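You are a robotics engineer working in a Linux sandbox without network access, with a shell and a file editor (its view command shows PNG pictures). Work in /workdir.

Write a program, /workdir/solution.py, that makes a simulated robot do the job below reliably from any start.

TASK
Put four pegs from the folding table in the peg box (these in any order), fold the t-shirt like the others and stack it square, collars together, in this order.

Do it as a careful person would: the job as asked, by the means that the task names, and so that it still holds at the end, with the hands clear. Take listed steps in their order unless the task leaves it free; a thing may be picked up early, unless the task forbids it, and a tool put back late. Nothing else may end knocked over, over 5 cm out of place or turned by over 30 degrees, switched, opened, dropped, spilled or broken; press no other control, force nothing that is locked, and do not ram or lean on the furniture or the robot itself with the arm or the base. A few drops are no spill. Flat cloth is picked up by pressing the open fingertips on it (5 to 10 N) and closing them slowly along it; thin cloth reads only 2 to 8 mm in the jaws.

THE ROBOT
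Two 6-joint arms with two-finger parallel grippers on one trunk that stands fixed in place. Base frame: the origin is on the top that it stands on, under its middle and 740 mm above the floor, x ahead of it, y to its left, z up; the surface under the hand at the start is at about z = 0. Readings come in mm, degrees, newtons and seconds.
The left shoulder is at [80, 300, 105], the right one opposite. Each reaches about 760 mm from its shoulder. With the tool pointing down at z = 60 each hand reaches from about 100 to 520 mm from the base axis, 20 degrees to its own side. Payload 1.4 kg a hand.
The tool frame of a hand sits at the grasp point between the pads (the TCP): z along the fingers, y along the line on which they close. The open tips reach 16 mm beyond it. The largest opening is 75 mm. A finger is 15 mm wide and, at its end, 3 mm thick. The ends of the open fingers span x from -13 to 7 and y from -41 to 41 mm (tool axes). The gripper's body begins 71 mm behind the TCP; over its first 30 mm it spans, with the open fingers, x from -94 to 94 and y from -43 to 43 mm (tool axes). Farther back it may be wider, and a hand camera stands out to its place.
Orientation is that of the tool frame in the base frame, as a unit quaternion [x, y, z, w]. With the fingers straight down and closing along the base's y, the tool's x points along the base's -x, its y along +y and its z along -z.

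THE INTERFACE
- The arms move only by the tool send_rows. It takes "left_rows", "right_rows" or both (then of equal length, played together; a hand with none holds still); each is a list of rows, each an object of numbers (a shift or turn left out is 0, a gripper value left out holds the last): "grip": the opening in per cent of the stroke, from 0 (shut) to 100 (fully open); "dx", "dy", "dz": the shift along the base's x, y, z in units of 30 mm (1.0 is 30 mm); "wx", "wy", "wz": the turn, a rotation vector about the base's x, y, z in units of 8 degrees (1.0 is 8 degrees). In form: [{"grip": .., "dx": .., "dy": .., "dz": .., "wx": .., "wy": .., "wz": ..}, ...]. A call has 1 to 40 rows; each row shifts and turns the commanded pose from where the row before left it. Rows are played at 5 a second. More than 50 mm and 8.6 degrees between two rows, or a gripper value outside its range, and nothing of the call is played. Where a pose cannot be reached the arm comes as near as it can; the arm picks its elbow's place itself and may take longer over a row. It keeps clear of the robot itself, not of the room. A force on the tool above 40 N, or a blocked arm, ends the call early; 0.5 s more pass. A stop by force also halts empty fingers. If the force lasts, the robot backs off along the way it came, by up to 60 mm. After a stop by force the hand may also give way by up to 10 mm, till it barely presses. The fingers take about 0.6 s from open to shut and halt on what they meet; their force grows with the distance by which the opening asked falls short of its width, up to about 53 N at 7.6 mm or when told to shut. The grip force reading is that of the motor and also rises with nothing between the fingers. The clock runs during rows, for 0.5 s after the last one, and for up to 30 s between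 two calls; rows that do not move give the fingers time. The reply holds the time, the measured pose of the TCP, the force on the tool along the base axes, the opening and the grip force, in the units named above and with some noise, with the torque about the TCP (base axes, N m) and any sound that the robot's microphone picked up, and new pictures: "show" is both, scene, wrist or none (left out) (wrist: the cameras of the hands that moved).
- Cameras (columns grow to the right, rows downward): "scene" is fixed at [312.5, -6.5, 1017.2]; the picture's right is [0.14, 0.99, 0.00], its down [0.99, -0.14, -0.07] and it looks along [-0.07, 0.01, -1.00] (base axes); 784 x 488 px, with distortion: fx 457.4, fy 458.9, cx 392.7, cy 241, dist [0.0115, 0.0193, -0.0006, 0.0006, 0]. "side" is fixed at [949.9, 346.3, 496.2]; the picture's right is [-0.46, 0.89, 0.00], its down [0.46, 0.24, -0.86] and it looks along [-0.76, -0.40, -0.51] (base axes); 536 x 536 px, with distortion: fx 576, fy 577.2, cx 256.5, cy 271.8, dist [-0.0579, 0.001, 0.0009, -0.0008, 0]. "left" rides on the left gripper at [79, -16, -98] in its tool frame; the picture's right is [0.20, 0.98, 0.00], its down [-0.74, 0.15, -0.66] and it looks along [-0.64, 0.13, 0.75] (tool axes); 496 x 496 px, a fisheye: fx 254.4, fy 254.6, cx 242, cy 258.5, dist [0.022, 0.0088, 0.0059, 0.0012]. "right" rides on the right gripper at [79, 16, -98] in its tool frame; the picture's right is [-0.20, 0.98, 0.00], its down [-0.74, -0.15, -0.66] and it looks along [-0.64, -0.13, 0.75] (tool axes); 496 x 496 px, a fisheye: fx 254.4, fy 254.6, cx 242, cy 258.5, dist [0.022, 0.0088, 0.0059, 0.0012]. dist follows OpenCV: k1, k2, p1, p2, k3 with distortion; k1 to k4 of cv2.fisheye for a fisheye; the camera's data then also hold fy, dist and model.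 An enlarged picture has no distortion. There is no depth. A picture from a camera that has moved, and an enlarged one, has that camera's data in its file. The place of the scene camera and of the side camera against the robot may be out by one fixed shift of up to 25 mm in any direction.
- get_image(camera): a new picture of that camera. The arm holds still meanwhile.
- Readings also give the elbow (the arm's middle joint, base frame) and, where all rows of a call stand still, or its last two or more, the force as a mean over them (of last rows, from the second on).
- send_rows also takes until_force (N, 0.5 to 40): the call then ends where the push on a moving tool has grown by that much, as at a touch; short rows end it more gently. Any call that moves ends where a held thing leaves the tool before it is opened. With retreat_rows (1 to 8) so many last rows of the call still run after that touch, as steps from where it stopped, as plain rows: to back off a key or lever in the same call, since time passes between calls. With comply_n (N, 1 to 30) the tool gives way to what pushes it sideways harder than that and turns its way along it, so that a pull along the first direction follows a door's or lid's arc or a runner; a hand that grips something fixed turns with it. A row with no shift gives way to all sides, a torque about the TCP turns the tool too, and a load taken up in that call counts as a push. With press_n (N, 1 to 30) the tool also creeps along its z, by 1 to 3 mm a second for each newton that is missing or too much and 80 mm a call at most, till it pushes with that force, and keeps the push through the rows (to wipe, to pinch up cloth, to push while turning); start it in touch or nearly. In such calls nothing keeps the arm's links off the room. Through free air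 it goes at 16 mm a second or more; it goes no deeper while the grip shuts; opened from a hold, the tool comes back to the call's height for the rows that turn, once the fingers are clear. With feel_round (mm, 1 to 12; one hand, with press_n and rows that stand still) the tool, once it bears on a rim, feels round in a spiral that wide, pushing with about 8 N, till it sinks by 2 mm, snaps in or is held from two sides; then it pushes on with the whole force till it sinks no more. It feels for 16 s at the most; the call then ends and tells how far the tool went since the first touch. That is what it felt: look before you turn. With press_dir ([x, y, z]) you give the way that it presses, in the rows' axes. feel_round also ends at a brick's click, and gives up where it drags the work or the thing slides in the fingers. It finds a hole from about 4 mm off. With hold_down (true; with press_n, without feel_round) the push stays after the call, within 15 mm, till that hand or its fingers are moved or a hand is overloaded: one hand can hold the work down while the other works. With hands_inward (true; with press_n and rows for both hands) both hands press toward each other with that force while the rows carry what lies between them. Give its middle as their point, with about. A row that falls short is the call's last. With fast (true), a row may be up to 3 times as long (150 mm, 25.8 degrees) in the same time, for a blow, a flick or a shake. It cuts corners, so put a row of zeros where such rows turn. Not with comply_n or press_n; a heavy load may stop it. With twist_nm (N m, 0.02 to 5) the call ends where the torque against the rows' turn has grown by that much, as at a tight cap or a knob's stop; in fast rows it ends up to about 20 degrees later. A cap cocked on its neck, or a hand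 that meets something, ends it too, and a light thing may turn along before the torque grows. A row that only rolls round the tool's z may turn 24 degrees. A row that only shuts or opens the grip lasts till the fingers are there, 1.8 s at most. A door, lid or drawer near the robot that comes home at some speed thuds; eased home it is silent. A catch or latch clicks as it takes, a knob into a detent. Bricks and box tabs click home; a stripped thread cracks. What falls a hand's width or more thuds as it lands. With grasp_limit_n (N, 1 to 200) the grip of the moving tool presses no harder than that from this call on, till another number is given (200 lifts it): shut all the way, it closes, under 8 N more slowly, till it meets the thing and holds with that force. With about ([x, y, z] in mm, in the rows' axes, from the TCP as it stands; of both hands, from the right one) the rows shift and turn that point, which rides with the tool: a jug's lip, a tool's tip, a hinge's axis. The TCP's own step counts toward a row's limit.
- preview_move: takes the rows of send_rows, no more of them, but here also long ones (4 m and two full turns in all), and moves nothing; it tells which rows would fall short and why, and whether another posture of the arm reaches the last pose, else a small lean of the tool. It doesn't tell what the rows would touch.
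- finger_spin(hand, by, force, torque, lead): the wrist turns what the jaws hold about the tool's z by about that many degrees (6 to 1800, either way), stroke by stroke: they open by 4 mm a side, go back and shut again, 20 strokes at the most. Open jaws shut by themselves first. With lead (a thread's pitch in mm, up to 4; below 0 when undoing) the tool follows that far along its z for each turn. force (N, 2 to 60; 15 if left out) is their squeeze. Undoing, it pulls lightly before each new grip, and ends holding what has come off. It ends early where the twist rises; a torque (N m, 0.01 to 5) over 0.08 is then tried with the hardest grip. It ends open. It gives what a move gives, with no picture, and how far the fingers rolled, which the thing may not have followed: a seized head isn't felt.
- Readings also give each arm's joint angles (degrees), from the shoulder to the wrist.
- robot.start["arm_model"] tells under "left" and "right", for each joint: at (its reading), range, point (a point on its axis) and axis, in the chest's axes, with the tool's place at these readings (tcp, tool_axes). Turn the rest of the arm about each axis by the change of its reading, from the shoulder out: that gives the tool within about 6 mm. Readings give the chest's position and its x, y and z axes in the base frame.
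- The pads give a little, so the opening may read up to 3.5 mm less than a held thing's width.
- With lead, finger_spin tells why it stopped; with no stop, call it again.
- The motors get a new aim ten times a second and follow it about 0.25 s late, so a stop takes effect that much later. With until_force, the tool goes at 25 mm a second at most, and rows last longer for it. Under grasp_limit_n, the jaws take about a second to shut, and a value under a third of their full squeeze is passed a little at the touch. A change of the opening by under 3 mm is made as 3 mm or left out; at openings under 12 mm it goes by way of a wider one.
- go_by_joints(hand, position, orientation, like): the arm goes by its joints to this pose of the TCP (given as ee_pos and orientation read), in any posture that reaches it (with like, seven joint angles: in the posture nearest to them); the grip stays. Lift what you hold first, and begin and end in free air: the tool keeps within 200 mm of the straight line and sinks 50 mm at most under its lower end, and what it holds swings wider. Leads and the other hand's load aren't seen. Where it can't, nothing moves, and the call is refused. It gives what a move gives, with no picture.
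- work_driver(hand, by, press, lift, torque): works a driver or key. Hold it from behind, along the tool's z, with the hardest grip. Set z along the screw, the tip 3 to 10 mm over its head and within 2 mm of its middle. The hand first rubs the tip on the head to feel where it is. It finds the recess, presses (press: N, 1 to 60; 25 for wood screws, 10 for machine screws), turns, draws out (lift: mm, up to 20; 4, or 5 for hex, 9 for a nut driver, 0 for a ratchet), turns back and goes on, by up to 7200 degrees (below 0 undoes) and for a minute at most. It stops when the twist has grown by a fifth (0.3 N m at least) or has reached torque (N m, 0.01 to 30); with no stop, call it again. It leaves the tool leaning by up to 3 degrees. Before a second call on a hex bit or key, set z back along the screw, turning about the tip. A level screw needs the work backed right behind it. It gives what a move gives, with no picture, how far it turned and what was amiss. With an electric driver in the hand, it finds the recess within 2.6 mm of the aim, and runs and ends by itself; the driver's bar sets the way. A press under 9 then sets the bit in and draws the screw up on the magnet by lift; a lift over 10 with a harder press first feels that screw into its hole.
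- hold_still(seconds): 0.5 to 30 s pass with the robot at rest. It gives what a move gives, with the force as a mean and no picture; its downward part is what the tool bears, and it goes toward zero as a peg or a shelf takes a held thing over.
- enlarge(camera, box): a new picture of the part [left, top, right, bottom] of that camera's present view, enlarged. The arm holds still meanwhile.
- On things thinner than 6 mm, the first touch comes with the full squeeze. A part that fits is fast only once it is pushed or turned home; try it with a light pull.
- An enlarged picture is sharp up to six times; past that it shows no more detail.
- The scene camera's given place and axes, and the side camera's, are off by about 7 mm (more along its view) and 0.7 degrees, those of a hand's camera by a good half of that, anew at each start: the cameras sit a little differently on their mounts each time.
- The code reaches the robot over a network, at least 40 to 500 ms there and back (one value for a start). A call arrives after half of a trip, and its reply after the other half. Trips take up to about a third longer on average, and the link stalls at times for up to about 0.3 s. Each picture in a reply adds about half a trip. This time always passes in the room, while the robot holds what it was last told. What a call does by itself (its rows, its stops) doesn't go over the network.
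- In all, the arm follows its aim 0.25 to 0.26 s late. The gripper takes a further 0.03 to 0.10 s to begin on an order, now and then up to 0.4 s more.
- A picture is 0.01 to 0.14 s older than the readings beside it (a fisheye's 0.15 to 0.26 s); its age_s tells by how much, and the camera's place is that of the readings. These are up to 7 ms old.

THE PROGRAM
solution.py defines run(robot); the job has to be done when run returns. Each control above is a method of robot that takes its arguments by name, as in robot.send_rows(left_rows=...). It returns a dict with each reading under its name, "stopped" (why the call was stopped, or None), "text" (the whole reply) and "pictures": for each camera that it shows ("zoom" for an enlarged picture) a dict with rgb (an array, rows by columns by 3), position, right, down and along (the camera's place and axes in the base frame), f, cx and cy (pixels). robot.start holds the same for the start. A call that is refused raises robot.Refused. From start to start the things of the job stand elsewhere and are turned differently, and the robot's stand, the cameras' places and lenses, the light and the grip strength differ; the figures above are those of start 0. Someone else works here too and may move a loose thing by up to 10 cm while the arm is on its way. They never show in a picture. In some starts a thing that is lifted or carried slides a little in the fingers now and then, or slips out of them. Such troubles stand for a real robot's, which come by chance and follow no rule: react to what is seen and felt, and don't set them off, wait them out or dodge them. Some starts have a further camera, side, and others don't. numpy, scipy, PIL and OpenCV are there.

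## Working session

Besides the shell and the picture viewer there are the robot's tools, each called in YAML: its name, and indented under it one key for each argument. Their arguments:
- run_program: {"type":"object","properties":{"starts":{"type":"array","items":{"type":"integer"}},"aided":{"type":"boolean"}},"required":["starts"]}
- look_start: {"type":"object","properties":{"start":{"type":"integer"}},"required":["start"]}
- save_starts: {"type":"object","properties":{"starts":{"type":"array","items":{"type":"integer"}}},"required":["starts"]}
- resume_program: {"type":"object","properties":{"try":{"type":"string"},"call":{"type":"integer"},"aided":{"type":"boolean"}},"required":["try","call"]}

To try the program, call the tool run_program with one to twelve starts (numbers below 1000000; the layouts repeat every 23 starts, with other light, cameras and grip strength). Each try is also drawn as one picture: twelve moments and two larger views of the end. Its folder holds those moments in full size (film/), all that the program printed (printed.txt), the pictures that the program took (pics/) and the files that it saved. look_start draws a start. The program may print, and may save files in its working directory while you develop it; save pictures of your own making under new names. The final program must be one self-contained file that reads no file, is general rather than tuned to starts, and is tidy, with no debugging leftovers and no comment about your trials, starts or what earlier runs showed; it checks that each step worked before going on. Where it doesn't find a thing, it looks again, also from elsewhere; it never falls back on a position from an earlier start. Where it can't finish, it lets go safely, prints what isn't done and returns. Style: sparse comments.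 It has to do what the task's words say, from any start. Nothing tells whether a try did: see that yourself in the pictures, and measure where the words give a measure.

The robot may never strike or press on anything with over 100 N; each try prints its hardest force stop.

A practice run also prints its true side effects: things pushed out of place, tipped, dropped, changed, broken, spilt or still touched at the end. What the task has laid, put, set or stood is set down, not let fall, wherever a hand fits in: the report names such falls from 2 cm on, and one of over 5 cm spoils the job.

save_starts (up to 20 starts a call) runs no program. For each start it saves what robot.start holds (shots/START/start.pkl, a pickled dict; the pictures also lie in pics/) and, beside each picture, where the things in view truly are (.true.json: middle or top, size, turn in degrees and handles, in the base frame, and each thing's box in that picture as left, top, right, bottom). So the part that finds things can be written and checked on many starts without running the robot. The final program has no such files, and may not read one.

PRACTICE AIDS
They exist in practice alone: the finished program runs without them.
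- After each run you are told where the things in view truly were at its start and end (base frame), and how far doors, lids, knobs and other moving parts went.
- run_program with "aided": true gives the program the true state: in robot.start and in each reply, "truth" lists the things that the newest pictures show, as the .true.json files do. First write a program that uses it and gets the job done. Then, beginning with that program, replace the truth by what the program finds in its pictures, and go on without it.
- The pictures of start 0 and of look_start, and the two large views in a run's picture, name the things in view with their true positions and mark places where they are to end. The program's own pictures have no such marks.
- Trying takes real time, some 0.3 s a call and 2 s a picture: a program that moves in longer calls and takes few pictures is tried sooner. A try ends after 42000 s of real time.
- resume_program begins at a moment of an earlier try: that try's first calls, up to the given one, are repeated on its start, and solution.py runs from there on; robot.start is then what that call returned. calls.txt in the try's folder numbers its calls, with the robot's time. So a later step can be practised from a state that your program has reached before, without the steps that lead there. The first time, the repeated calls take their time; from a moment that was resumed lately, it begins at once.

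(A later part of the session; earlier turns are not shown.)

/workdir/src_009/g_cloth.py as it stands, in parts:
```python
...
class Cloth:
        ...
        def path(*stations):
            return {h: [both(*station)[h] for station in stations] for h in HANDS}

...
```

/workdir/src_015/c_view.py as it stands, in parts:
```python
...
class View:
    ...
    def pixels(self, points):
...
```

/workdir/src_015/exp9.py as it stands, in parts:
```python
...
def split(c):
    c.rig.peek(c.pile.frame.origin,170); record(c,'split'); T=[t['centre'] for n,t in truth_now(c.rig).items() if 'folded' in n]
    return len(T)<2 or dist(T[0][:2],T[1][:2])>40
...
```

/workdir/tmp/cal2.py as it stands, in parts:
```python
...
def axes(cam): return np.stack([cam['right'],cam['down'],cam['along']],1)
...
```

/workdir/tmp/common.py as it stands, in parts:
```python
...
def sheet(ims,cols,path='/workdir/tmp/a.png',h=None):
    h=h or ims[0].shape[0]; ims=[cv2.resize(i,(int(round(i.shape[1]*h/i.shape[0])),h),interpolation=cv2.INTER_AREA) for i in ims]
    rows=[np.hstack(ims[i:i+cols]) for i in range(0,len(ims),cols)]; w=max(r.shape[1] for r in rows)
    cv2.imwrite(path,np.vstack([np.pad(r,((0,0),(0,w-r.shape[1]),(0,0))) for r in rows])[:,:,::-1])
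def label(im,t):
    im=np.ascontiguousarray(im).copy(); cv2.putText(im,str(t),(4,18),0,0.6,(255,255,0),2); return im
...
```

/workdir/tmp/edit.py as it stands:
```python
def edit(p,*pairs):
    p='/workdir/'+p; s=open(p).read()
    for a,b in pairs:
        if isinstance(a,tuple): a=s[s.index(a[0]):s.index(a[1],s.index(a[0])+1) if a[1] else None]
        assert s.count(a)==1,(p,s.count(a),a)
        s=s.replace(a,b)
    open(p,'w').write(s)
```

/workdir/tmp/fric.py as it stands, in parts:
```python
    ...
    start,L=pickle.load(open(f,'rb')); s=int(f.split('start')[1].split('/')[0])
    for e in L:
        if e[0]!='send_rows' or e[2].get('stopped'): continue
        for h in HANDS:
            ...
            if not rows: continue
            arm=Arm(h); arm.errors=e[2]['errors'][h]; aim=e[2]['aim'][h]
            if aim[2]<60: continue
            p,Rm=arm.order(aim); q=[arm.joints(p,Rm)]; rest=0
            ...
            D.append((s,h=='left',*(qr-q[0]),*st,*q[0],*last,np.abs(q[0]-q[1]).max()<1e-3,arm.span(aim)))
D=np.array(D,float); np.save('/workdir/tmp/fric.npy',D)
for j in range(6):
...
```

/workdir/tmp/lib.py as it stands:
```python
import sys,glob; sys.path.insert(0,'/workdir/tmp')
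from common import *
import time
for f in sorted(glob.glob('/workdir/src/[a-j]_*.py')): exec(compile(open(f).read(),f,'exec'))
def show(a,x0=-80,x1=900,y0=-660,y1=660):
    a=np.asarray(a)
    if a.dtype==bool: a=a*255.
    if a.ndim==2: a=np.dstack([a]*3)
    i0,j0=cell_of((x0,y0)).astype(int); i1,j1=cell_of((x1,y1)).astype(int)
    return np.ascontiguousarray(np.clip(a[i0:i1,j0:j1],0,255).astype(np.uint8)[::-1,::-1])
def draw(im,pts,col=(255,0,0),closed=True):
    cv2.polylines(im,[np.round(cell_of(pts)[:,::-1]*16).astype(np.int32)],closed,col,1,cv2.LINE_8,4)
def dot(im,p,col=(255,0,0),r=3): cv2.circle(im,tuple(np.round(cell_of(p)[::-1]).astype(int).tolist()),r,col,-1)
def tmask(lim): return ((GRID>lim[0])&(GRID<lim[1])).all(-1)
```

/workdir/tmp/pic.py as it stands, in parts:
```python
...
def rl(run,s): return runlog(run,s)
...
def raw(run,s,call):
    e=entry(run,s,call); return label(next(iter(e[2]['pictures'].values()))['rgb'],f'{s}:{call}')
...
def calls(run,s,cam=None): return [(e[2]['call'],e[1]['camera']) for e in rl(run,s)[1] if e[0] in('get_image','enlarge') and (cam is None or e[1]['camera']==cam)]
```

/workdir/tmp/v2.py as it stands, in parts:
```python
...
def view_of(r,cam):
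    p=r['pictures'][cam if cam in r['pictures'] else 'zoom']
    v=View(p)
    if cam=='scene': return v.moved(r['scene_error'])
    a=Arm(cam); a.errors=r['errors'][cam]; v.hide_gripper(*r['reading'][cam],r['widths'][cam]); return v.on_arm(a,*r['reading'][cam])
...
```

```bash
cd /workdir && for s in 0 2 7 13 18 20; do echo "== $s"; grep -E "^(push |floor|pushed|RESULT|TRUTH|FAILED|Trace)" runs/016_start$s/log.txt | awk '/^push /{printf "%s ", substr($0,6,90); next} /^floor/{printf "| %s ",$2; next} /^pushed/{printf "%s ",$4; next} {print substr($0,1,110)}' | head -12; done; grep -B3 -A3 -i "stopped\|force on" runs/016_start13/log.txt | cut -c1-220 | head -20
```

```text
== 0
TRUTH [[454.5, 350.2], -5.21] [['y', [452.0, 347.0, 31.0], -6.0], ['r', [442.0, 361.0, 10.0], -9.0]]
left 270.0 0.0 -18.85 145.0 [[454.5, 350.2], -5.21] [[417.8, 209.9], -24.06] [479.5, 457.0 | -2.79 -5.6] TRUTH [[411.3, 234.8], -32.79] []
left 270.0 15.0 0.0 25.0 [[411.3, 234.8], -32.79] [[403.7, 211.0], -32.79] [446.1, 339.3,  | -2.11 0.2] TRUTH [[402.5, 224.1], -27.4] []
RESULT out -3.52 [[402.5, 224.1], -27.4] 971.37
left 90.0 0.0 18.85 145.0 [[402.5, 224.1], -27.4] [[447.2, 362.0], -8.55] [369.7, 120.9, 2 | 0.51 -0.8] TRUTH [[428.2, 343.5], 8.7] [['y', [426.0, 339.0, 31.0], 8.0], ['r', [413.0, 340.0, 10.0], 6.0]]
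left 0.0 15.0 -6.5 25.0 [[428.2, 343.5], 8.7] [[451.6, 352.3], 2.2] [303.5, 330.3, 24.1, 7 | 1.68 -2.5] TRUTH [[456.8, 349.2], 2.13] [['r', [440.0, 351.0, 10.0], 0.0]]
RESULT back -9.92 [[456.8, 349.2], 2.13] [[458.6, 349.0], -4.91] 1030.43
== 2
TRUTH [[491.4, 452.8], -2.18] [['y', [491.0, 451.0, 31.0], -3.0], ['r', [482.0, 463.0, 10.0], -6.0]]
left 270.0 15.0 -18.85 145.0 [[491.4, 452.8], -2.18] [[500.0, 308.1], -21.03] [482.8, 558. | -3.54 1.1] TRUTH [[475.0, 333.7], -34.5] []
left 270.0 15.0 0.0 145.0 [[475.0, 333.7], -34.5] [[426.6, 197.0], -34.5] [508.5, 436.5, 2 | -3.64 -2.2] TRUTH [[418.9, 212.7], -39.18] []
left 270.0 0.0 0.0 25.0 [[418.9, 212.7], -39.18] [[403.1, 193.4], -39.18] [483.7, 296.7, 2 | -3.36 0.3] TRUTH [[409.6, 203.4], -39.69] []
RESULT out -3.65 [[409.6, 203.4], -39.69] 871.77
left 90.0 0.0 37.7 145.0 [[409.6, 203.4], -39.69] [[461.1, 338.9], -1.99] [370.9, 99.3, 24 | 0.87 -0.0] TRUTH [[446.1, 316.2], 14.56] []
left 90.0 0.0 -18.85 145.0 [[446.1, 316.2], 14.56] [[433.2, 460.6], -4.29] [453.3, 207.5,  | -2.57 -0.7] TRUTH [[439.7, 443.1], -11.53] [['y', [438.0, 442.0, 31.0], -13.0], ['r', [430.0, 452.0, 10.0], -15.0]]
left 0.0 15.0 7.15 55.0 [[439.7, 443.1], -11.53] [[494.2, 449.8], -4.38] [308.0, 417.9, 24 | 0.73 -1.0] TRUTH [[489.4, 456.0], -2.56] [['r', [474.0, 467.0, 10.0], -11.0], ['y', [490.0, 455.0, 31.0], -4.0]]
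RESULT back -18.1 [[489.4, 456.0], -2.56] [[494.5, 453.1], -2.15] 998.02
== 7
TRUTH [[419.7, 447.7], 1.7] [['y', [416.0, 447.0, 31.0], 0.0], ['r', [405.0, 455.0, 10.0], -2.0]]
left 270.0 0.0 0.0 145.0 [[419.7, 447.7], 1.7] [[424.0, 302.7], 1.7] [415.6, 551.3, 24.1,  | -0.0 0.0] TRUTH [[417.3, 329.4], 3.08] [['y', [413.0, 328.0, 31.0], 1.0], ['r', [403.0, 334.0, 10.0], -1.0]]
left 270.0 15.0 -37.7 145.0 [[417.3, 329.4], 3.08] [[415.4, 184.4], -34.62] [423.1, 434.1, | 0.55 2.1] TRUTH [[383.4, 229.3], -42.06] []
right 0.0 0.0 14.3 55.0 [[383.4, 229.3], -42.06] [[428.5, 197.9], -27.76] [264.0, 276.2, 2 | -0.89 1.7] TRUTH [[430.0, 204.4], -27.64] []
RESULT out -11.57 [[430.0, 204.4], -27.64] 806.24
left 90.0 15.0 18.85 145.0 [[430.0, 204.4], -27.64] [[438.1, 349.2], -8.79] [422.1, 90.8,  | 1.91 -0.9] TRUTH [[446.6, 329.3], 11.34] []
left 90.0 0.0 0.0 95.0 [[446.6, 329.3], 11.34] [[427.9, 422.4], 11.34] [465.5, 224.2, 21.8 | 0.01 -3.1] TRUTH [[429.8, 401.9], 13.57] [['y', [426.0, 401.0, 31.0], 13.0], ['r', [411.0, 397.0, 10.0], 10.0]]
left 90.0 0.0 -7.15 55.0 [[429.8, 401.9], 13.57] [[420.3, 456.1], 6.42] [436.4, 296.2, 24. | 1.47 -0.6] TRUTH [[422.4, 440.5], 7.47] [['y', [419.0, 440.0, 31.0], 6.0], ['r', [403.0, 440.0, 10.0], 4.0]]
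RESULT back -12.17 [[422.4, 440.5], 7.47] [[421.6, 449.4], 1.55] 905.3
== 13
TRUTH [[369.3, 256.9], -3.01] []
right 0.0 0.0 -12.35 95.0 [[369.3, 256.9], -3.01] [[463.0, 241.8], -15.36] [243.2, 276.4,  | 8.0 -5.7] TRUTH [[463.1, 236.4], -16.38] []
left 270.0 0.0 -7.15 55.0 [[463.1, 236.4], -16.38] [[444.4, 184.7], -23.53] [510.6, 332.6, | -2.92 2.7] TRUTH [[441.0, 195.0], -26.59] []
RESULT out -24.92 [[441.0, 195.0], -26.59] 821.86
left 270.0 0.0 -7.15 55.0 [[441.0, 195.0], -26.59] [[413.4, 147.4], -33.74] [504.8, 281.3, | -3.41 1.4] TRUTH [[414.6, 155.0], -37.18] []
right 180.0 0.0 12.35 95.0 [[414.6, 155.0], -37.18] [[333.1, 203.9], -24.83] [519.5, 88.6, | -0.91 12.5] TRUTH [[356.7, 189.7], -21.5] []
left 90.0 0.0 14.3 55.0 [[356.7, 189.7], -21.5] [[370.3, 243.0], -7.2] [352.2, 77.9, 24.2, | 0.59 3.7] TRUTH [[368.7, 227.7], -4.96] []
right 90.0 0.0 0.0 25.0 [[368.7, 227.7], -4.96] [[370.8, 252.6], -4.96] [359.5, 122.4, 24. | 2.57 -4.3] TRUTH [[370.3, 246.8], -5.19] []
RESULT back -11.9 [[370.3, 246.8], -5.19] [[371.2, 258.9], -2.8] 932.86
== 18
TRUTH [[315.1, 375.7], 3.55] [['y', [314.0, 374.0, 31.0], 2.0], ['r', [302.0, 381.0, 10.0], 0.0]]
left 270.0 15.0 -37.7 145.0 [[315.1, 375.7], 3.55] [[314.4, 230.7], -34.15] [319.6, 481.9, | 0.41 -5.6] TRUTH [[293.2, 259.6], -41.87] [['y', [292.0, 262.0, 31.0], -43.0], ['r', [292.0, 271.0, 10.0], -45.0]]
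right 90.0 -15.0 18.85 145.0 [[293.2, 259.6], -41.87] [[400.0, 357.7], -23.02] [214.6, 183 | 5.87 10.1] TRUTH [[365.5, 354.9], -10.16] [['y', [363.0, 356.0, 31.0], -11.0], ['r', [337.0, 322.0, 10.0], -28.0]]
left 270.0 15.0 -18.85 145.0 [[365.5, 354.9], -10.16] [[353.9, 210.3], -29.01] [376.3, 460 | -0.07 3.4] TRUTH [[318.6, 254.1], -40.85] [['r', [305.0, 269.0, 10.0], -47.0], ['y', [318.0, 256.0, 31.0], -42.0]]
left 270.0 0.0 6.5 25.0 [[318.6, 254.1], -40.85] [[303.4, 234.3], -34.35] [359.9, 360.2, 2 | -0.04 4.3] TRUTH [[307.5, 242.2], -34.34] [['r', [291.0, 253.0, 10.0], -40.0], ['y', [306.0, 244.0, 31.0], -35.0]]
right 0.0 15.0 0.0 95.0 [[307.5, 242.2], -34.34] [[397.2, 210.7], -34.34] [185.5, 277.7, 2 | 8.0 7.9] TRUTH [[377.4, 210.6], -32.34] []
left 270.0 15.0 -6.5 25.0 [[377.4, 210.6], -32.34] [[368.6, 187.2], -38.84] [443.3, 294.0, | -1.54 -0.2] TRUTH [[370.3, 202.7], -38.65] []
right 0.0 0.0 0.0 25.0 [[370.3, 202.7], -38.65] [[389.9, 187.1], -38.65] [270.6, 271.5, 23 | 8.0 9.6] TRUTH [[379.3, 196.7], -39.11] []
right 90.0 0.0 -6.5 25.0 [[379.3, 196.7], -39.11] [[396.2, 215.2], -45.61] [284.1, 137.9,  | 3.22 10.3] TRUTH [[393.9, 210.9], -43.35] []
left 270.0 15.0 3.25 25.0 [[393.9, 210.9], -43.35] [[382.6, 188.5], -40.1] [431.8, 321.7,  | -1.27 4.3] TRUTH [[388.2, 197.6], -40.49] []
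right 180.0 -15.0 3.25 25.0 [[388.2, 197.6], -40.49] [[373.4, 217.8], -37.24] [469.9, 103. | -1.91 6.2] TRUTH [[371.5, 209.4], -35.06] []
right 0.0 0.0 -3.25 25.0 [[371.5, 209.4], -35.06] [[391.5, 194.5], -38.31] [277.6, 287.1,  | 8.0 7.5] TRUTH [[383.1, 197.8], -41.11] []
== 20
TRUTH [[364.8, 379.2], -9.2] [['y', [363.0, 375.0, 31.0], -11.0], ['r', [355.0, 389.0, 10.0], -13.0]]
left 270.0 0.0 -18.85 145.0 [[364.8, 379.2], -9.2] [[318.5, 241.8], -28.05] [399.9, 481.0, | -1.82 0.4] TRUTH [[309.4, 266.7], -39.42] [['y', [307.0, 265.0, 31.0], -41.0], ['r', [305.0, 273.0, 10.0], -43.0]]
left 270.0 0.0 3.25 25.0 [[309.4, 266.7], -39.42] [[294.1, 246.9], -36.17] [362.5, 360.3,  | -0.57 0.1] TRUTH [[297.1, 254.4], -33.97] [['y', [295.0, 253.0, 31.0], -35.0], ['r', [292.0, 259.0, 10.0], -38.0]]
right 0.0 15.0 0.0 95.0 [[297.1, 254.4], -33.97] [[387.0, 223.5], -33.97] [177.9, 288.4, 2 | -0.47 -1.0] TRUTH [[389.9, 214.1], -34.25] []
left 270.0 15.0 -6.5 25.0 [[389.9, 214.1], -34.25] [[380.4, 191.0], -40.75] [458.7, 295.6, | -2.22 0.8] TRUTH [[382.9, 205.8], -37.34] []
RESULT out -0.41 [[382.9, 205.8], -37.34] 777.81
left 180.0 0.0 12.35 95.0 [[382.9, 205.8], -37.34] [[301.6, 254.9], -24.99] [489.9, 144.9, | -3.15 -2.5] TRUTH [[317.0, 238.4], -18.27] [['y', [315.0, 236.0, 31.0], -21.0], ['r', [315.0, 240.0, 10.0], -30.0]]
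left 90.0 0.0 0.0 145.0 [[317.0, 238.4], -18.27] [[362.5, 376.1], -18.27] [283.8, 137.7, 2 | 2.56 -1.9] TRUTH [[360.9, 376.9], -11.59] [['y', [360.0, 373.0, 31.0], -13.0], ['r', [356.0, 364.0, 10.0], -22.0]]
RESULT back -16.3 [[360.9, 376.9], -11.59] [[368.1, 379.8], -9.49] 840.32
  #157 t=171.8 +5s send_rows 6 r[499, -435, 52] w32.0 F[5, -1, 6]
wall 0 [4.0, 0.2, 12.4]
  #158 t=172.7 +3s send_rows 1 r[494, -434, 77] w32.0 F[-7, 2, -3]
  #159 t=174.8 +6s send_rows 5 r[505, -437, 42] w32.0 F[0, 0, 0] stopped in row 5 (right hand): the force on the tool passed its limit at 40 N (the readings are from after the stop); the commanded pose is now the measure
wall 10 [0.4, 1.2, 2.2]
  #160 t=176.9 +7s send_rows 1 r[504, -436, 42] w4.3 F[1, 0, 1]
  #161 t=182.4 +22s send_rows 24 r[34, -157, 48] w4.3 F[1, 1, 11]
--
  #187 t=233.2 +6s send_rows 9 l[511, 291, 24] w0.0 F[-7, -1, -1]
pushed [-0.6, -1.7, 2.7]
  #188 t=234.5 +2s send_rows 3 l[510, 292, 149] w0.0 F[-8, -2, -2]
  #189 t=236.0 +3s send_rows 11 l[476, 395, 158] w0.0 F[-6, -2, -5] the left forearm leant on something, up to 24 N stopped in row 4 (left hand): the arm was blocked; the commanded pose is now the measured one
  #190 t=238.9 +5s send_rows 11 l[116, 601, 201] w0.0 F[0, -5, -4]
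  #191 t=None +2s get_image scene 
  # shirt [[195, 24, 22], [192, 68, 7], [207, 56, 1], [149, 44, 1]] [157.0, -58.0, 2.0] 0.16
```

```bash
cd /workdir && python3 - <<'EOF'
import sys; sys.path.insert(0,'/workdir/tmp')
from edit import edit
edit('tmp/fric.py',("    for e in L:\n        if e[0]!='send_rows' or e[2].get('stopped'): continue","    L=[e for e in L if e[0]!='note']\n    for e,nx in zip(L,L[1:]):\n        if e[0]!='send_rows' or e[2].get('stopped') or 'approached' in e[2]['text']: continue"),
("aim=e[2]['aim'][h]","aim=nx[2]['aim'][h]"),("if aim[2]<60: continue","if aim[2]<60 or abs(aim[1])>520 or e[2]['call']<30: continue"))
EOF
python3 tmp/fric.py 2>/dev/null | sed 's/np.float64//g'
```

```text
0 [-2,-1.9]  0.11±0.36 n58 [-1.9,-0.5]  0.22±0.40 n26 [-0.5,0.5]  0.08±0.38 n254 [0.5,1.9]  0.13±0.39 n42 [1.9,2]  0.21±0.45 n255
1 [-2,-1.9]  0.27±1.00 n220 [-1.9,-0.5]  0.32±0.75 n61 [-0.5,0.5] -0.34±0.76 n22 [0.5,1.9] -0.20±0.94 n52 [1.9,2] -0.28±1.13 n280
2 [-2,-1.9]  0.31±1.75 n322 [-1.9,-0.5] -0.33±1.69 n25 [-0.5,0.5] -0.56±1.87 n35 [0.5,1.9]  0.48±1.95 n41 [1.9,2] -0.10±1.23 n212
3 [-2,-1.9]  0.12±1.06 n288 [-1.9,-0.5] -0.00±1.18 n47 [-0.5,0.5]  0.19±1.29 n21 [0.5,1.9]  0.60±1.46 n28 [1.9,2] -0.24±1.18 n251
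4 [-2,-1.9]  0.15±0.30 n97 [-1.9,-0.5]  0.17±0.35 n95 [-0.5,0.5]  0.01±0.33 n258 [0.5,1.9] -0.11±0.30 n55 [1.9,2] -0.13±0.42 n130
5 [-2,-1.9]  0.20±0.42 n144 [-1.9,-0.5]  0.36±0.41 n30 [-0.5,0.5]  0.01±0.42 n162 [0.5,1.9] -0.06±0.35 n99 [1.9,2] -0.14±0.43 n200
0 0 [((0.22), (0.35)), ((0.18), (-0.12)), ((0.42), (0.06)), ((-0.09), (-0.28)), ((0.14), (-0.3))]
0 1 [((nan), (0.14)), ((1.06), (0.58)), ((-0.04), (-1.16)), ((0.31), (-0.19)), ((0.24), (-0.49))]
2 0 [((nan), (0.0)), ((-0.2), (-0.02)), ((0.24), (0.02)), ((0.31), (-0.13)), ((0.23), (-0.26))]
2 1 [((nan), (-0.08)), ((-0.25), (-1.02)), ((1.39), (0.21)), ((-0.06), (-0.46)), ((0.04), (-0.2))]
4 0 [((-0.03), (0.24)), ((-0.15), (-0.37)), ((0.52), (0.05)), ((0.14), (-0.55)), ((0.07), (-0.24))]
4 1 [((0.17), (0.52)), ((0.89), (0.01)), ((0.42), (-0.86)), ((0.62), (-0.99)), ((0.31), (0.09))]
7 0 [((0.37), (0.39)), ((0.33), (-0.09)), ((0.49), (-0.14)), ((0.13), (-0.49)), ((0.31), (0.18))]
7 1 [((nan), (-0.14)), ((0.56), (-0.03)), ((0.36), (nan)), ((nan), (-0.03)), ((0.23), (0.04))]
8 0 [((0.03), (0.11)), ((1.14), (-0.24)), ((-0.12), (0.05)), ((0.02), (0.1)), ((0.29), (-0.66))]
8 1 [((0.21), (0.14)), ((0.53), (-0.33)), ((0.34), (-0.18)), ((-0.19), (-0.54)), ((-0.02), (-0.1))]
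10 0 [((-0.05), (0.23)), ((-0.26), (-1.04)), ((0.57), (1.36)), ((0.0), (-0.43)), ((0.0), (-0.05))]
10 1 [((-0.16), (0.15)), ((0.19), (-0.34)), ((-0.2), (-0.0)), ((0.34), (-0.02)), ((0.16), (0.13))]
```

View /workdir/runs/016_start13/film.png

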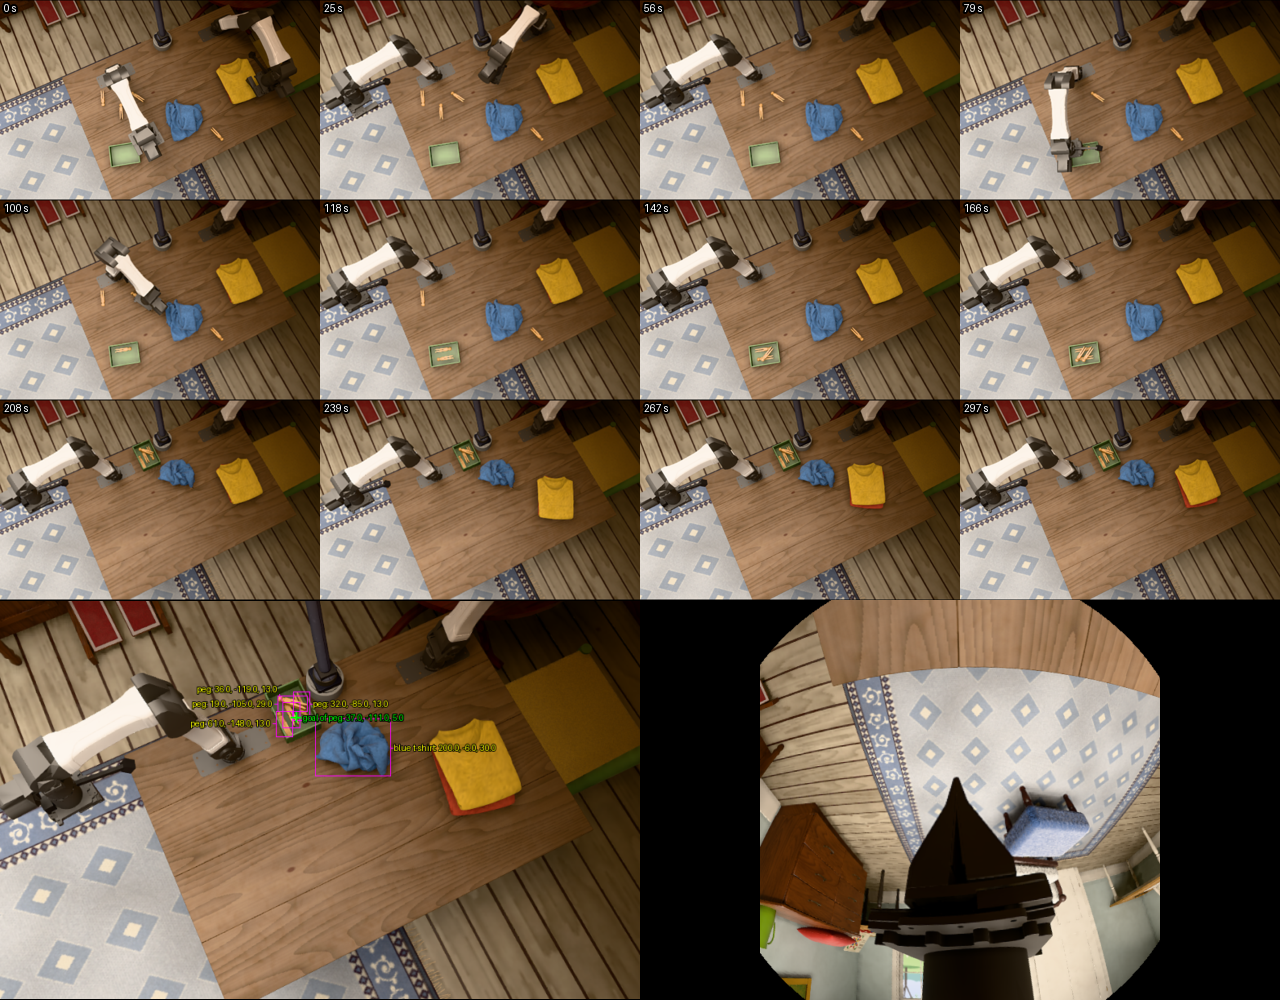

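View /workdir/runs/016_start7/film.png

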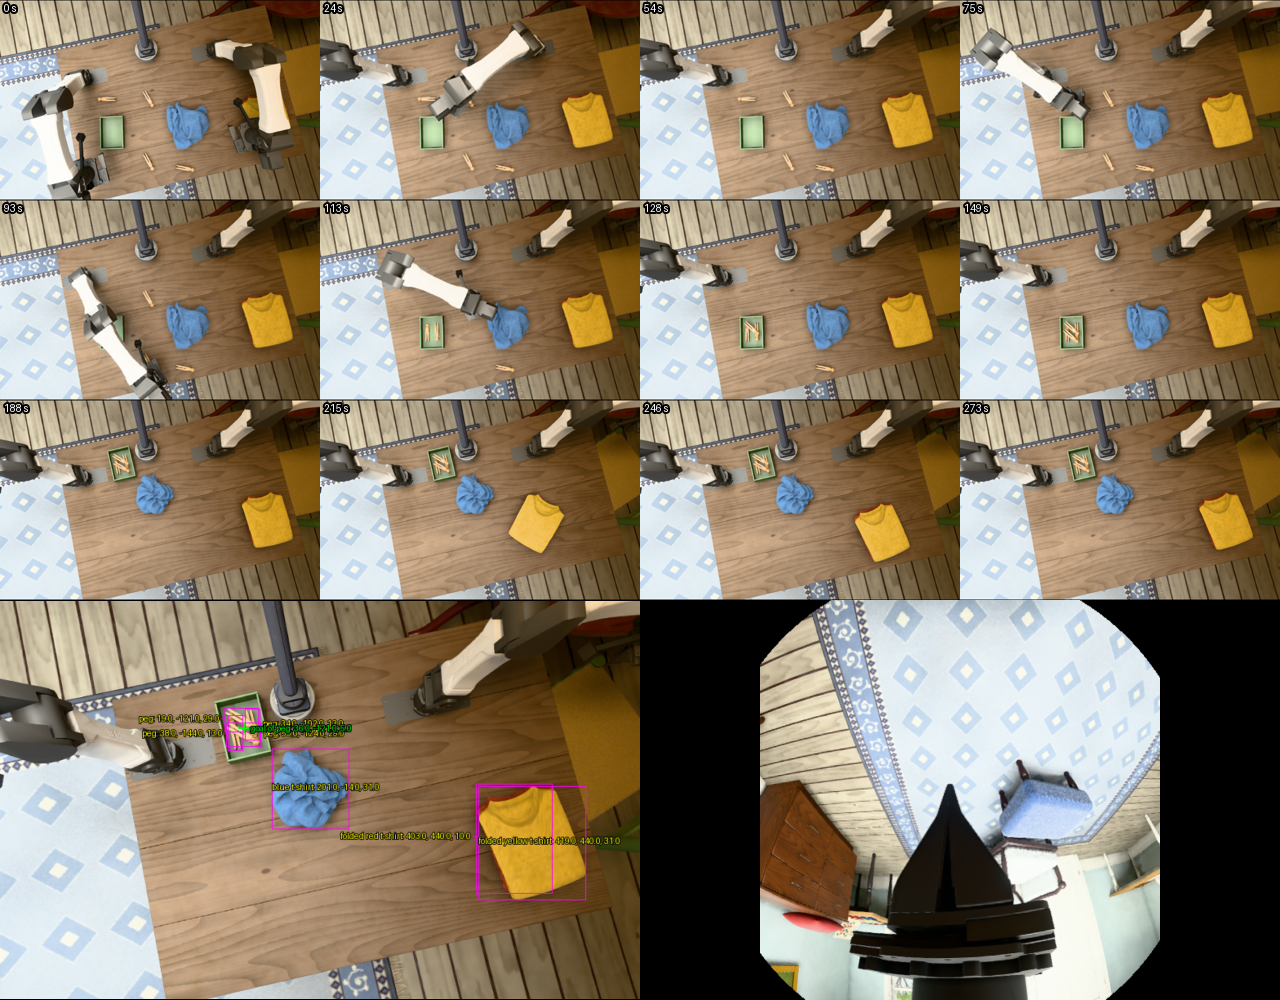

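```bash
cd /workdir && grep -E "leant|blocked|struck|bump" runs/0{09,10,11,12,13,14,15,16}_start*/log.txt | sed -e 's/runs.//' -e 's/.log.txt: */ /' -e 's/the commanded pose.*//' | cut -c1-190 | head -40; grep -h "^table" runs/016_start{0,2,7,13,18,20,4}/log.txt | awk 'NR%2==0'; cat tmp/pic.py | head -40
```

```text
009_start11 #233 t=480.9 +13s send_rows 20 l[468, -36, 94] w26.2 F[-1, 0, 0] r[199, 45, 67] w26.4 F[0, 1, 0] stopped in row 2 (left hand): the arm was blocked (arm near the other arm); 
009_start12 #234 t=403.9 +33s send_rows 7 l[438, 5, 138] w26.5 F[-10, 6, -6] r[189, 64, 141] w25.9 F[-2, -4, -5] the right forearm leant on something, up to 4 N
009_start12 #235 t=404.8 +9s send_rows 19 l[437, 4, 139] w26.5 F[-3, 2, -2] r[188, 64, 142] w25.9 F[0, 0, 0] stopped in row 2 (left hand): the arm was blocked (arm near the other arm); 
009_start12 #763 t=507.7 +2s send_rows 5 l[436, 5, 134] w35.4 F[-1, 0, -1] r[188, 65, 147] w27.0 F[0, -1, -1] stopped in row 2 (left hand): the arm was blocked (arm near the other arm); 
009_start12 #764 t=508.6 +2s send_rows 28 l[436, 5, 132] w27.3 F[-1, 1, -1] r[188, 65, 147] w27.0 F[0, 0, 0] stopped in row 2 (left hand): the arm was blocked (arm near the other arm); 
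009_start19 #239 t=297.9 +8s send_rows 19 l[499, -26, 117] w25.8 F[-2, 1, 0] r[200, 38, 108] w26.0 F[0, 1, 1] left hand out of reach, approached as far as the arm can: row 1 (row 1: the arm 
009_start19 #240 t=298.7 +2s send_rows 19 l[498, -25, 116] w25.8 F[0, -1, 0] r[200, 38, 108] w26.0 F[-1, 0, 0] left hand out of reach, approached as far as the arm can: row 1 (row 1: the arm
009_start19 #241 t=299.6 +2s send_rows 19 l[497, -26, 116] w25.8 F[0, 0, -1] r[200, 37, 108] w26.0 F[0, 1, 1] left hand out of reach, approached as far as the arm can: row 1 (row 1: the arm 
009_start2 #301 t=521.7 +5s send_rows 19 l[478, 1, 127] w25.9 F[-2, 2, -2] r[198, 54, 116] w25.6 F[0, 1, 0] left hand out of reach, approached as far as the arm can: row 1 (row 1: the arm wo
009_start20 #157 t=236.0 +2s send_rows 8 l[278, -134, 152] w34.8 F[0, 1, -1] r[510, -198, 150] w34.8 F[0, 0, 0] left hand out of reach, approached as far as the arm can: row 1 (row 1: the ar
009_start5 #256 t=381.6 +34s send_rows 5 r[461, 22, 132] w25.9 F[-12, -6, -6] the right upper arm leant on something, up to 4 N
010_start7 #218 t=379.6 +6s send_rows 18 l[393, 531, 22] w59.6 F[-4, -4, -1] the left forearm leant on something, up to 15 N stopped in row 12 (left hand): the arm was blocked (hand on somet
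016_start13 #189 t=236.0 +3s send_rows 11 l[476, 395, 158] w0.0 F[-6, -2, -5] the left forearm leant on something, up to 24 N stopped in row 4 (left hand): the arm was blocked; 
016_start7 #127 t=197.1 +15s send_rows 15 l[413, 458, 21] w0.0 F[-2, 0, -1] the left forearm leant on something, up to 24 N stopped in row 15 (left hand): the arm was blocked (forearm on som
table [-60.0, -360.0, 650.0, 658.0]
table [-58.0, -358.0, 648.0, 658.0]
table [-80.0, -408.0, 606.0, 658.0]
table [-60.0, -558.0, 654.0, 658.0]
table [-80.0, -356.0, 550.0, 658.0]
table [-80.0, -360.0, 552.0, 658.0]
table [-62.0, -352.0, 898.0, 520.0]
from lib import *
from v2 import view_of
import functools
@functools.lru_cache(4)
def rl(run,s): return runlog(run,s)
def entry(run,s,call): return next(e for e in rl(run,s)[1] if e[0]!='note' and e[2].get('call')==call)
def raw(run,s,call):
    e=entry(run,s,call); return label(next(iter(e[2]['pictures'].values()))['rgb'],f'{s}:{call}')
def top(run,s,call,box=(110,620,-280,280),z=4,res=1.0):
    e=entry(run,s,call); v=view_of(e[2],e[1]['camera']); X,Y=np.meshgrid(np.arange(box[1],box[0],-res),np.arange(box[3],box[2],-res),indexing='ij')
    im=cv2.remap(v.picture['rgb'],v.pixels(np.dstack([X,Y,X*0+z])).astype(np.float32),None,cv2.INTER_CUBIC)
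    for t in e[2].get('truth') or []:
        if t['name']=='blue t-shirt':
            for p,c in zip(t['own_corners']+[t['neck']],((255,255,0),(255,160,0),(0,255,0),(0,255,255),(255,0,255))):
                q=(int((box[3]-p[1])/res),int((box[1]-p[0])/res)); cv2.circle(im,q,3,c,-1); cv2.putText(im,str(int(p[2])),(q[0]+5,q[1]),0,.4,c,1)
    return label(im,f'{s}:{call}')
def calls(run,s,cam=None): return [(e[2]['call'],e[1]['camera']) for e in rl(run,s)[1] if e[0] in('get_image','enlarge') and (cam is None or e[1]['camera']==cam)]
```

```bash
cd /workdir/tmp && python3 - <<'EOF'
from pic import *
from common import *
ims=[]
for s in (13,7):
    st=rl('016',s)[0]
    for cam in ('scene','side','left'):
        if cam in st['pictures']: ims.append(label(cv2.resize(st['pictures'][cam]['rgb'],None,fx=500/st['pictures'][cam]['rgb'].shape[0],fy=500/st['pictures'][cam]['rgb'].shape[0]),f'{s} {cam}'))
    c=calls('016',s,'left'); print(c)
    ims+= [raw('016',s,c[i][0]) for i in (2,6) if i<len(c)]
H=500
ims=[cv2.copyMakeBorder(i,0,H-i.shape[0],0,0,0) for i in ims]
rows=[];cur=[]
for i in ims:
    if sum(x.shape[1] for x in cur)+i.shape[1]>1850: rows.append(cur); cur=[]
    cur.append(i)
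rows.append(cur)
out=np.vstack([cv2.copyMakeBorder(np.hstack(r),0,0,0,1850-sum(x.shape[1] for x in r),0) for r in rows])
cv2.imwrite('a.png',out[...,::-1])
EOF
```

```text
[(4, 'left'), (6, 'left'), (8, 'left'), (10, 'left'), (12, 'left'), (14, 'left'), (30, 'left')]
[(4, 'left'), (6, 'left'), (8, 'left'), (10, 'left'), (12, 'left'), (14, 'left'), (30, 'left')]
```

View /workdir/tmp/a.png

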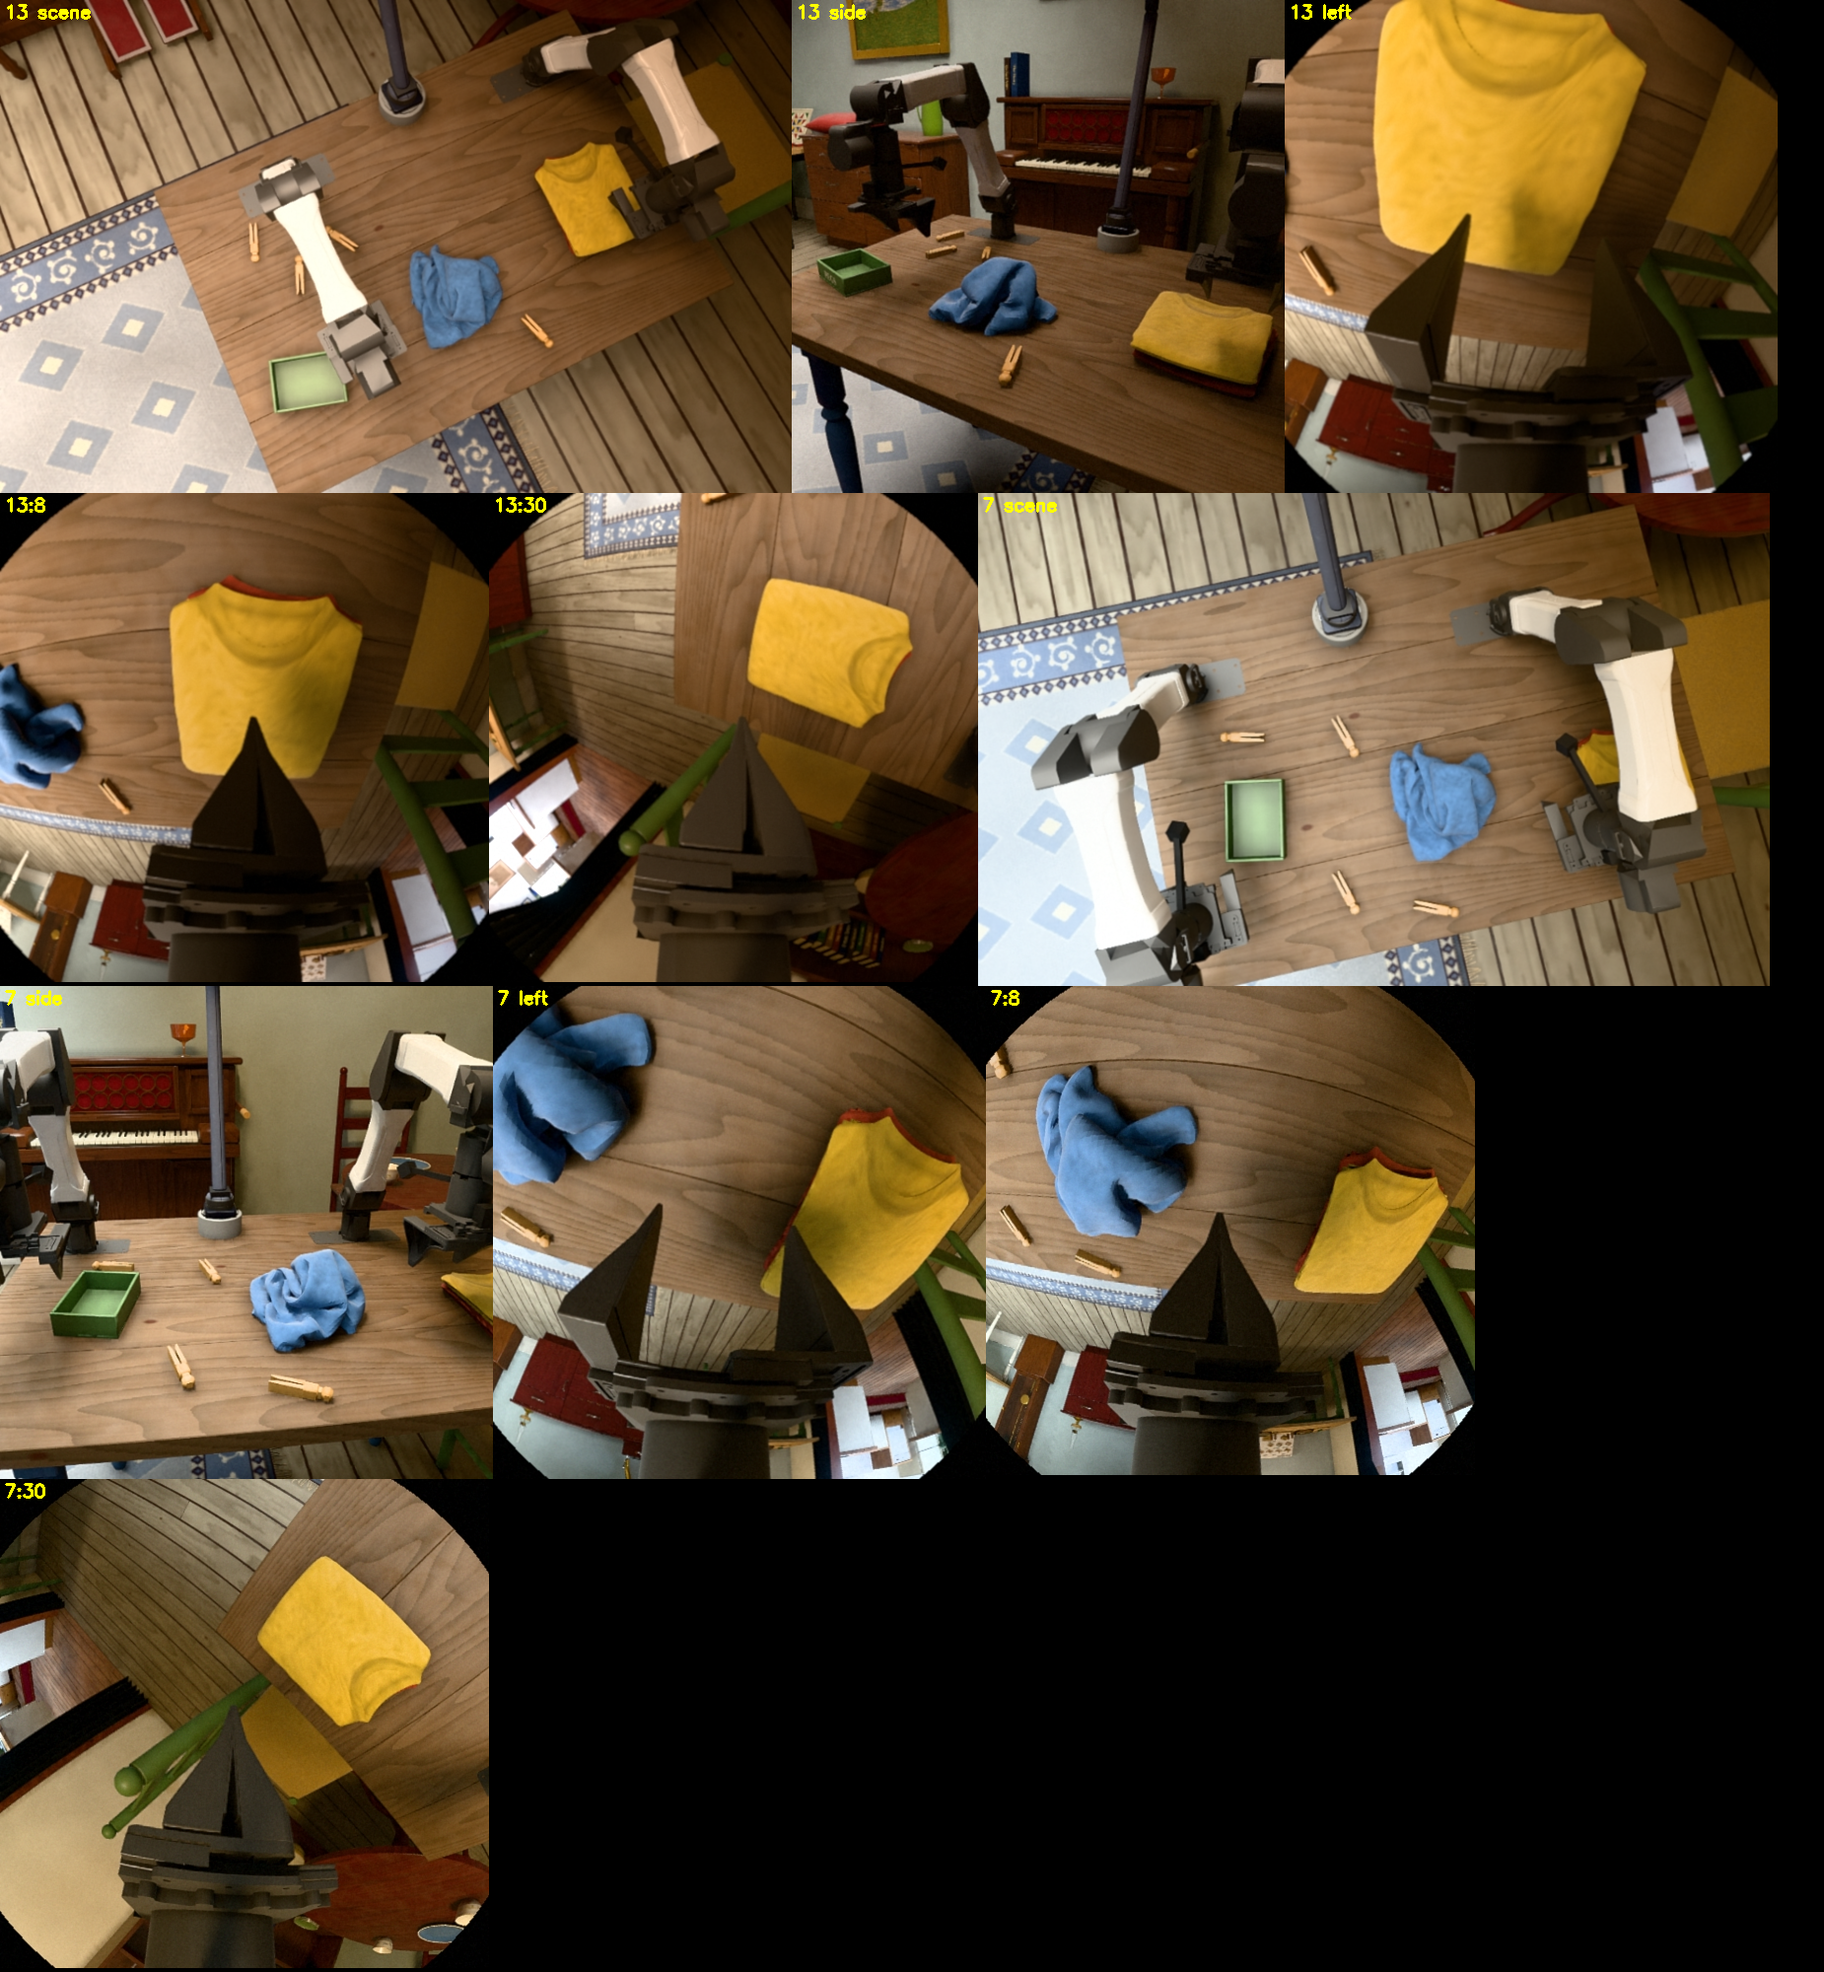

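```bash
cd /workdir/tmp && cat v2.py | head -20; cat > chair.py <<'EOF'
from pic import *
from common import *
import sys
def views(run,s):
    st,L=rl(run,s); E=[e for e in L if e[0]=='get_image']; last=E[-1][2]
    out=[]
    for e in E:
        r=dict(e[2],errors=last['errors'],scene_error=last['scene_error']); out.append(view_of(r,e[1]['camera']))
    return out
def green(rgb):
    r,g,b=cv2.split(rgb.astype(np.float32)+4); return (g>1.08*r)&(g>1.5*b)
if __name__=='__main__':
  ims=[]
  for run,s in eval(sys.argv[1]):
    V=views(run,s); short=s%23 in(4,8,10,11,19,22)
    X,Y=np.meshgrid(np.arange(1200,600,-3.),np.arange(500,-400,-3.),indexing='ij') if short else np.meshgrid(np.arange(750,150,-3.),np.arange(1050,150,-3.),indexing='ij')
    row=[]
    for z in (0,100,200,280,340):
        hit=np.zeros(X.shape); n=np.zeros(X.shape); col=np.zeros(X.shape+(3,))
        for v in V[1:16]:
            P=np.dstack([X,Y,X*0+z]); px=v.pixels(P).astype(np.float32); front=((P-v.place)@v.axes[:,2])>0.15*np.linalg.norm(P-v.place,axis=-1)
            ok=(cv2.remap(v.clear,px,None,cv2.INTER_NEAREST)>0)&front
            g=cv2.remap(cv2.dilate(green(v.picture['rgb']).astype(np.uint8),np.ones((3,3))),px,None,cv2.INTER_NEAREST)>0
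            hit+=g&ok; n+=ok; col+=cv2.remap(v.picture['rgb'],px,None,1)*ok[...,None]
        sc=hit-0.7*(n-hit); i=np.unravel_index(cv2.GaussianBlur(sc,(0,0),1.5).argmax(),sc.shape); print(s,z,X[i],Y[i],round(sc[i],1),end=' | ')
        if z in(0,200): row.append(label((col/np.maximum(n,1)[...,None]).astype(np.uint8) if z==0 else np.dstack([np.clip(sc*40+60,0,255).astype(np.uint8)]*3),f'{s} z{z}'))
    print(); ims+=row
  sheet(ims,6)
EOF
python3 chair.py "[('016',s) for s in (0,2,7,13,18,20,4,8,19)]"
```

```text
from lib import *
def view_of(r,cam):
    p=r['pictures'][cam if cam in r['pictures'] else 'zoom']
    v=View(p)
    if cam=='scene': return v.moved(r['scene_error'])
    a=Arm(cam); a.errors=r['errors'][cam]; v.hide_gripper(*r['reading'][cam],r['widths'][cam]); return v.on_arm(a,*r['reading'][cam])
if __name__=='__main__':
  ims=[]
  for s in (0,3,4,13,19,21):
    st,L=runlog('007',s)
    k=[i for i,l in enumerate(L) if l[0]=='note' and l[1][0]=='pile'][-1]; pile=L[k][1][2]
    n,kw,r=L[k-1]; v=view_of(r,kw['camera']); im=np.clip(v.plan(34)[0],0,255).astype(np.uint8).copy()
    draw(im,rectangle(*pile)); c=pile[0]
    ims.append(label(cv2.resize(show(im,c[0]-170,c[0]+170,c[1]-170,c[1]+170),(400,400)),s))
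    t=[t for t in st['truth'] if 'yellow' in t['name']]; print(s,np.round(pile[0]),np.round(pile[1:]),t and (t[0]['centre'],t[0]['size'],t[0]['yaw']))
  for s in (0,3,4,13,19,21):
    st,L=runlog('007',s)
    n,kw,r=[l for l in L if l[0]=='get_image' and l[1]['camera']=='scene'][1]
    v=view_of(r,'scene'); im=np.clip(v.plan(8)[0],0,255).astype(np.uint8).copy()
    for p,rr in (((0,0),50),((60,300),35),((60,-300),35)): draw(im,np.array([np.array(p)+rr*way(a) for a in range(0,360,20)]))
0 0 528.0 708.0 2.0 | 0 100 483.0 600.0 2.0 | 0 200 492.0 582.0 1.0 | 0 280 474.0 525.0 1.0 | 0 340 462.0 483.0 1.0 | 
2 0 633.0 888.0 2.0 | 2 100 474.0 618.0 2.0 | 2 200 540.0 738.0 1.0 | 2 280 492.0 657.0 1.0 | 2 340 453.0 594.0 1.0 | 
7 0 468.0 612.0 3.0 | 7 100 459.0 591.0 2.0 | 7 200 447.0 510.0 1.0 | 7 280 438.0 471.0 1.0 | 7 340 426.0 426.0 1.0 | 
13 0 543.0 522.0 3.0 | 13 100 537.0 486.0 1.0 | 13 200 543.0 417.0 1.0 | 13 280 546.0 387.0 1.0 | 13 340 546.0 336.0 1.0 | 
18 0 411.0 666.0 1.0 | 18 100 681.0 933.0 1.0 | 18 200 531.0 714.0 1.0 | 18 280 750.0 555.0 1.0 | 18 340 564.0 441.0 1.0 | 
20 0 414.0 675.0 1.0 | 20 100 714.0 981.0 1.0 | 20 200 600.0 753.0 1.0 | 20 280 750.0 543.0 1.0 | 20 340 573.0 429.0 1.0 | 
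4 0 969.0 -217.0 4.0 | 4 100 897.0 -76.0 1.3 | 4 200 1200.0 -286.0 1.0 | 4 280 813.0 -169.0 1.0 | 4 340 705.0 -145.0 1.0 | 
8 0 972.0 -211.0 3.0 | 8 100 1200.0 -286.0 1.0 | 8 200 1200.0 -298.0 1.0 | 8 280 972.0 -226.0 1.0 | 8 340 801.0 -130.0 1.0 | 
19 0 948.0 -208.0 4.0 | 19 100 1200.0 -280.0 1.0 | 19 200 1179.0 -286.0 1.0 | 19 280 948.0 -223.0 1.0 | 19 340 1119.0 -397.0 1.0 | 
```

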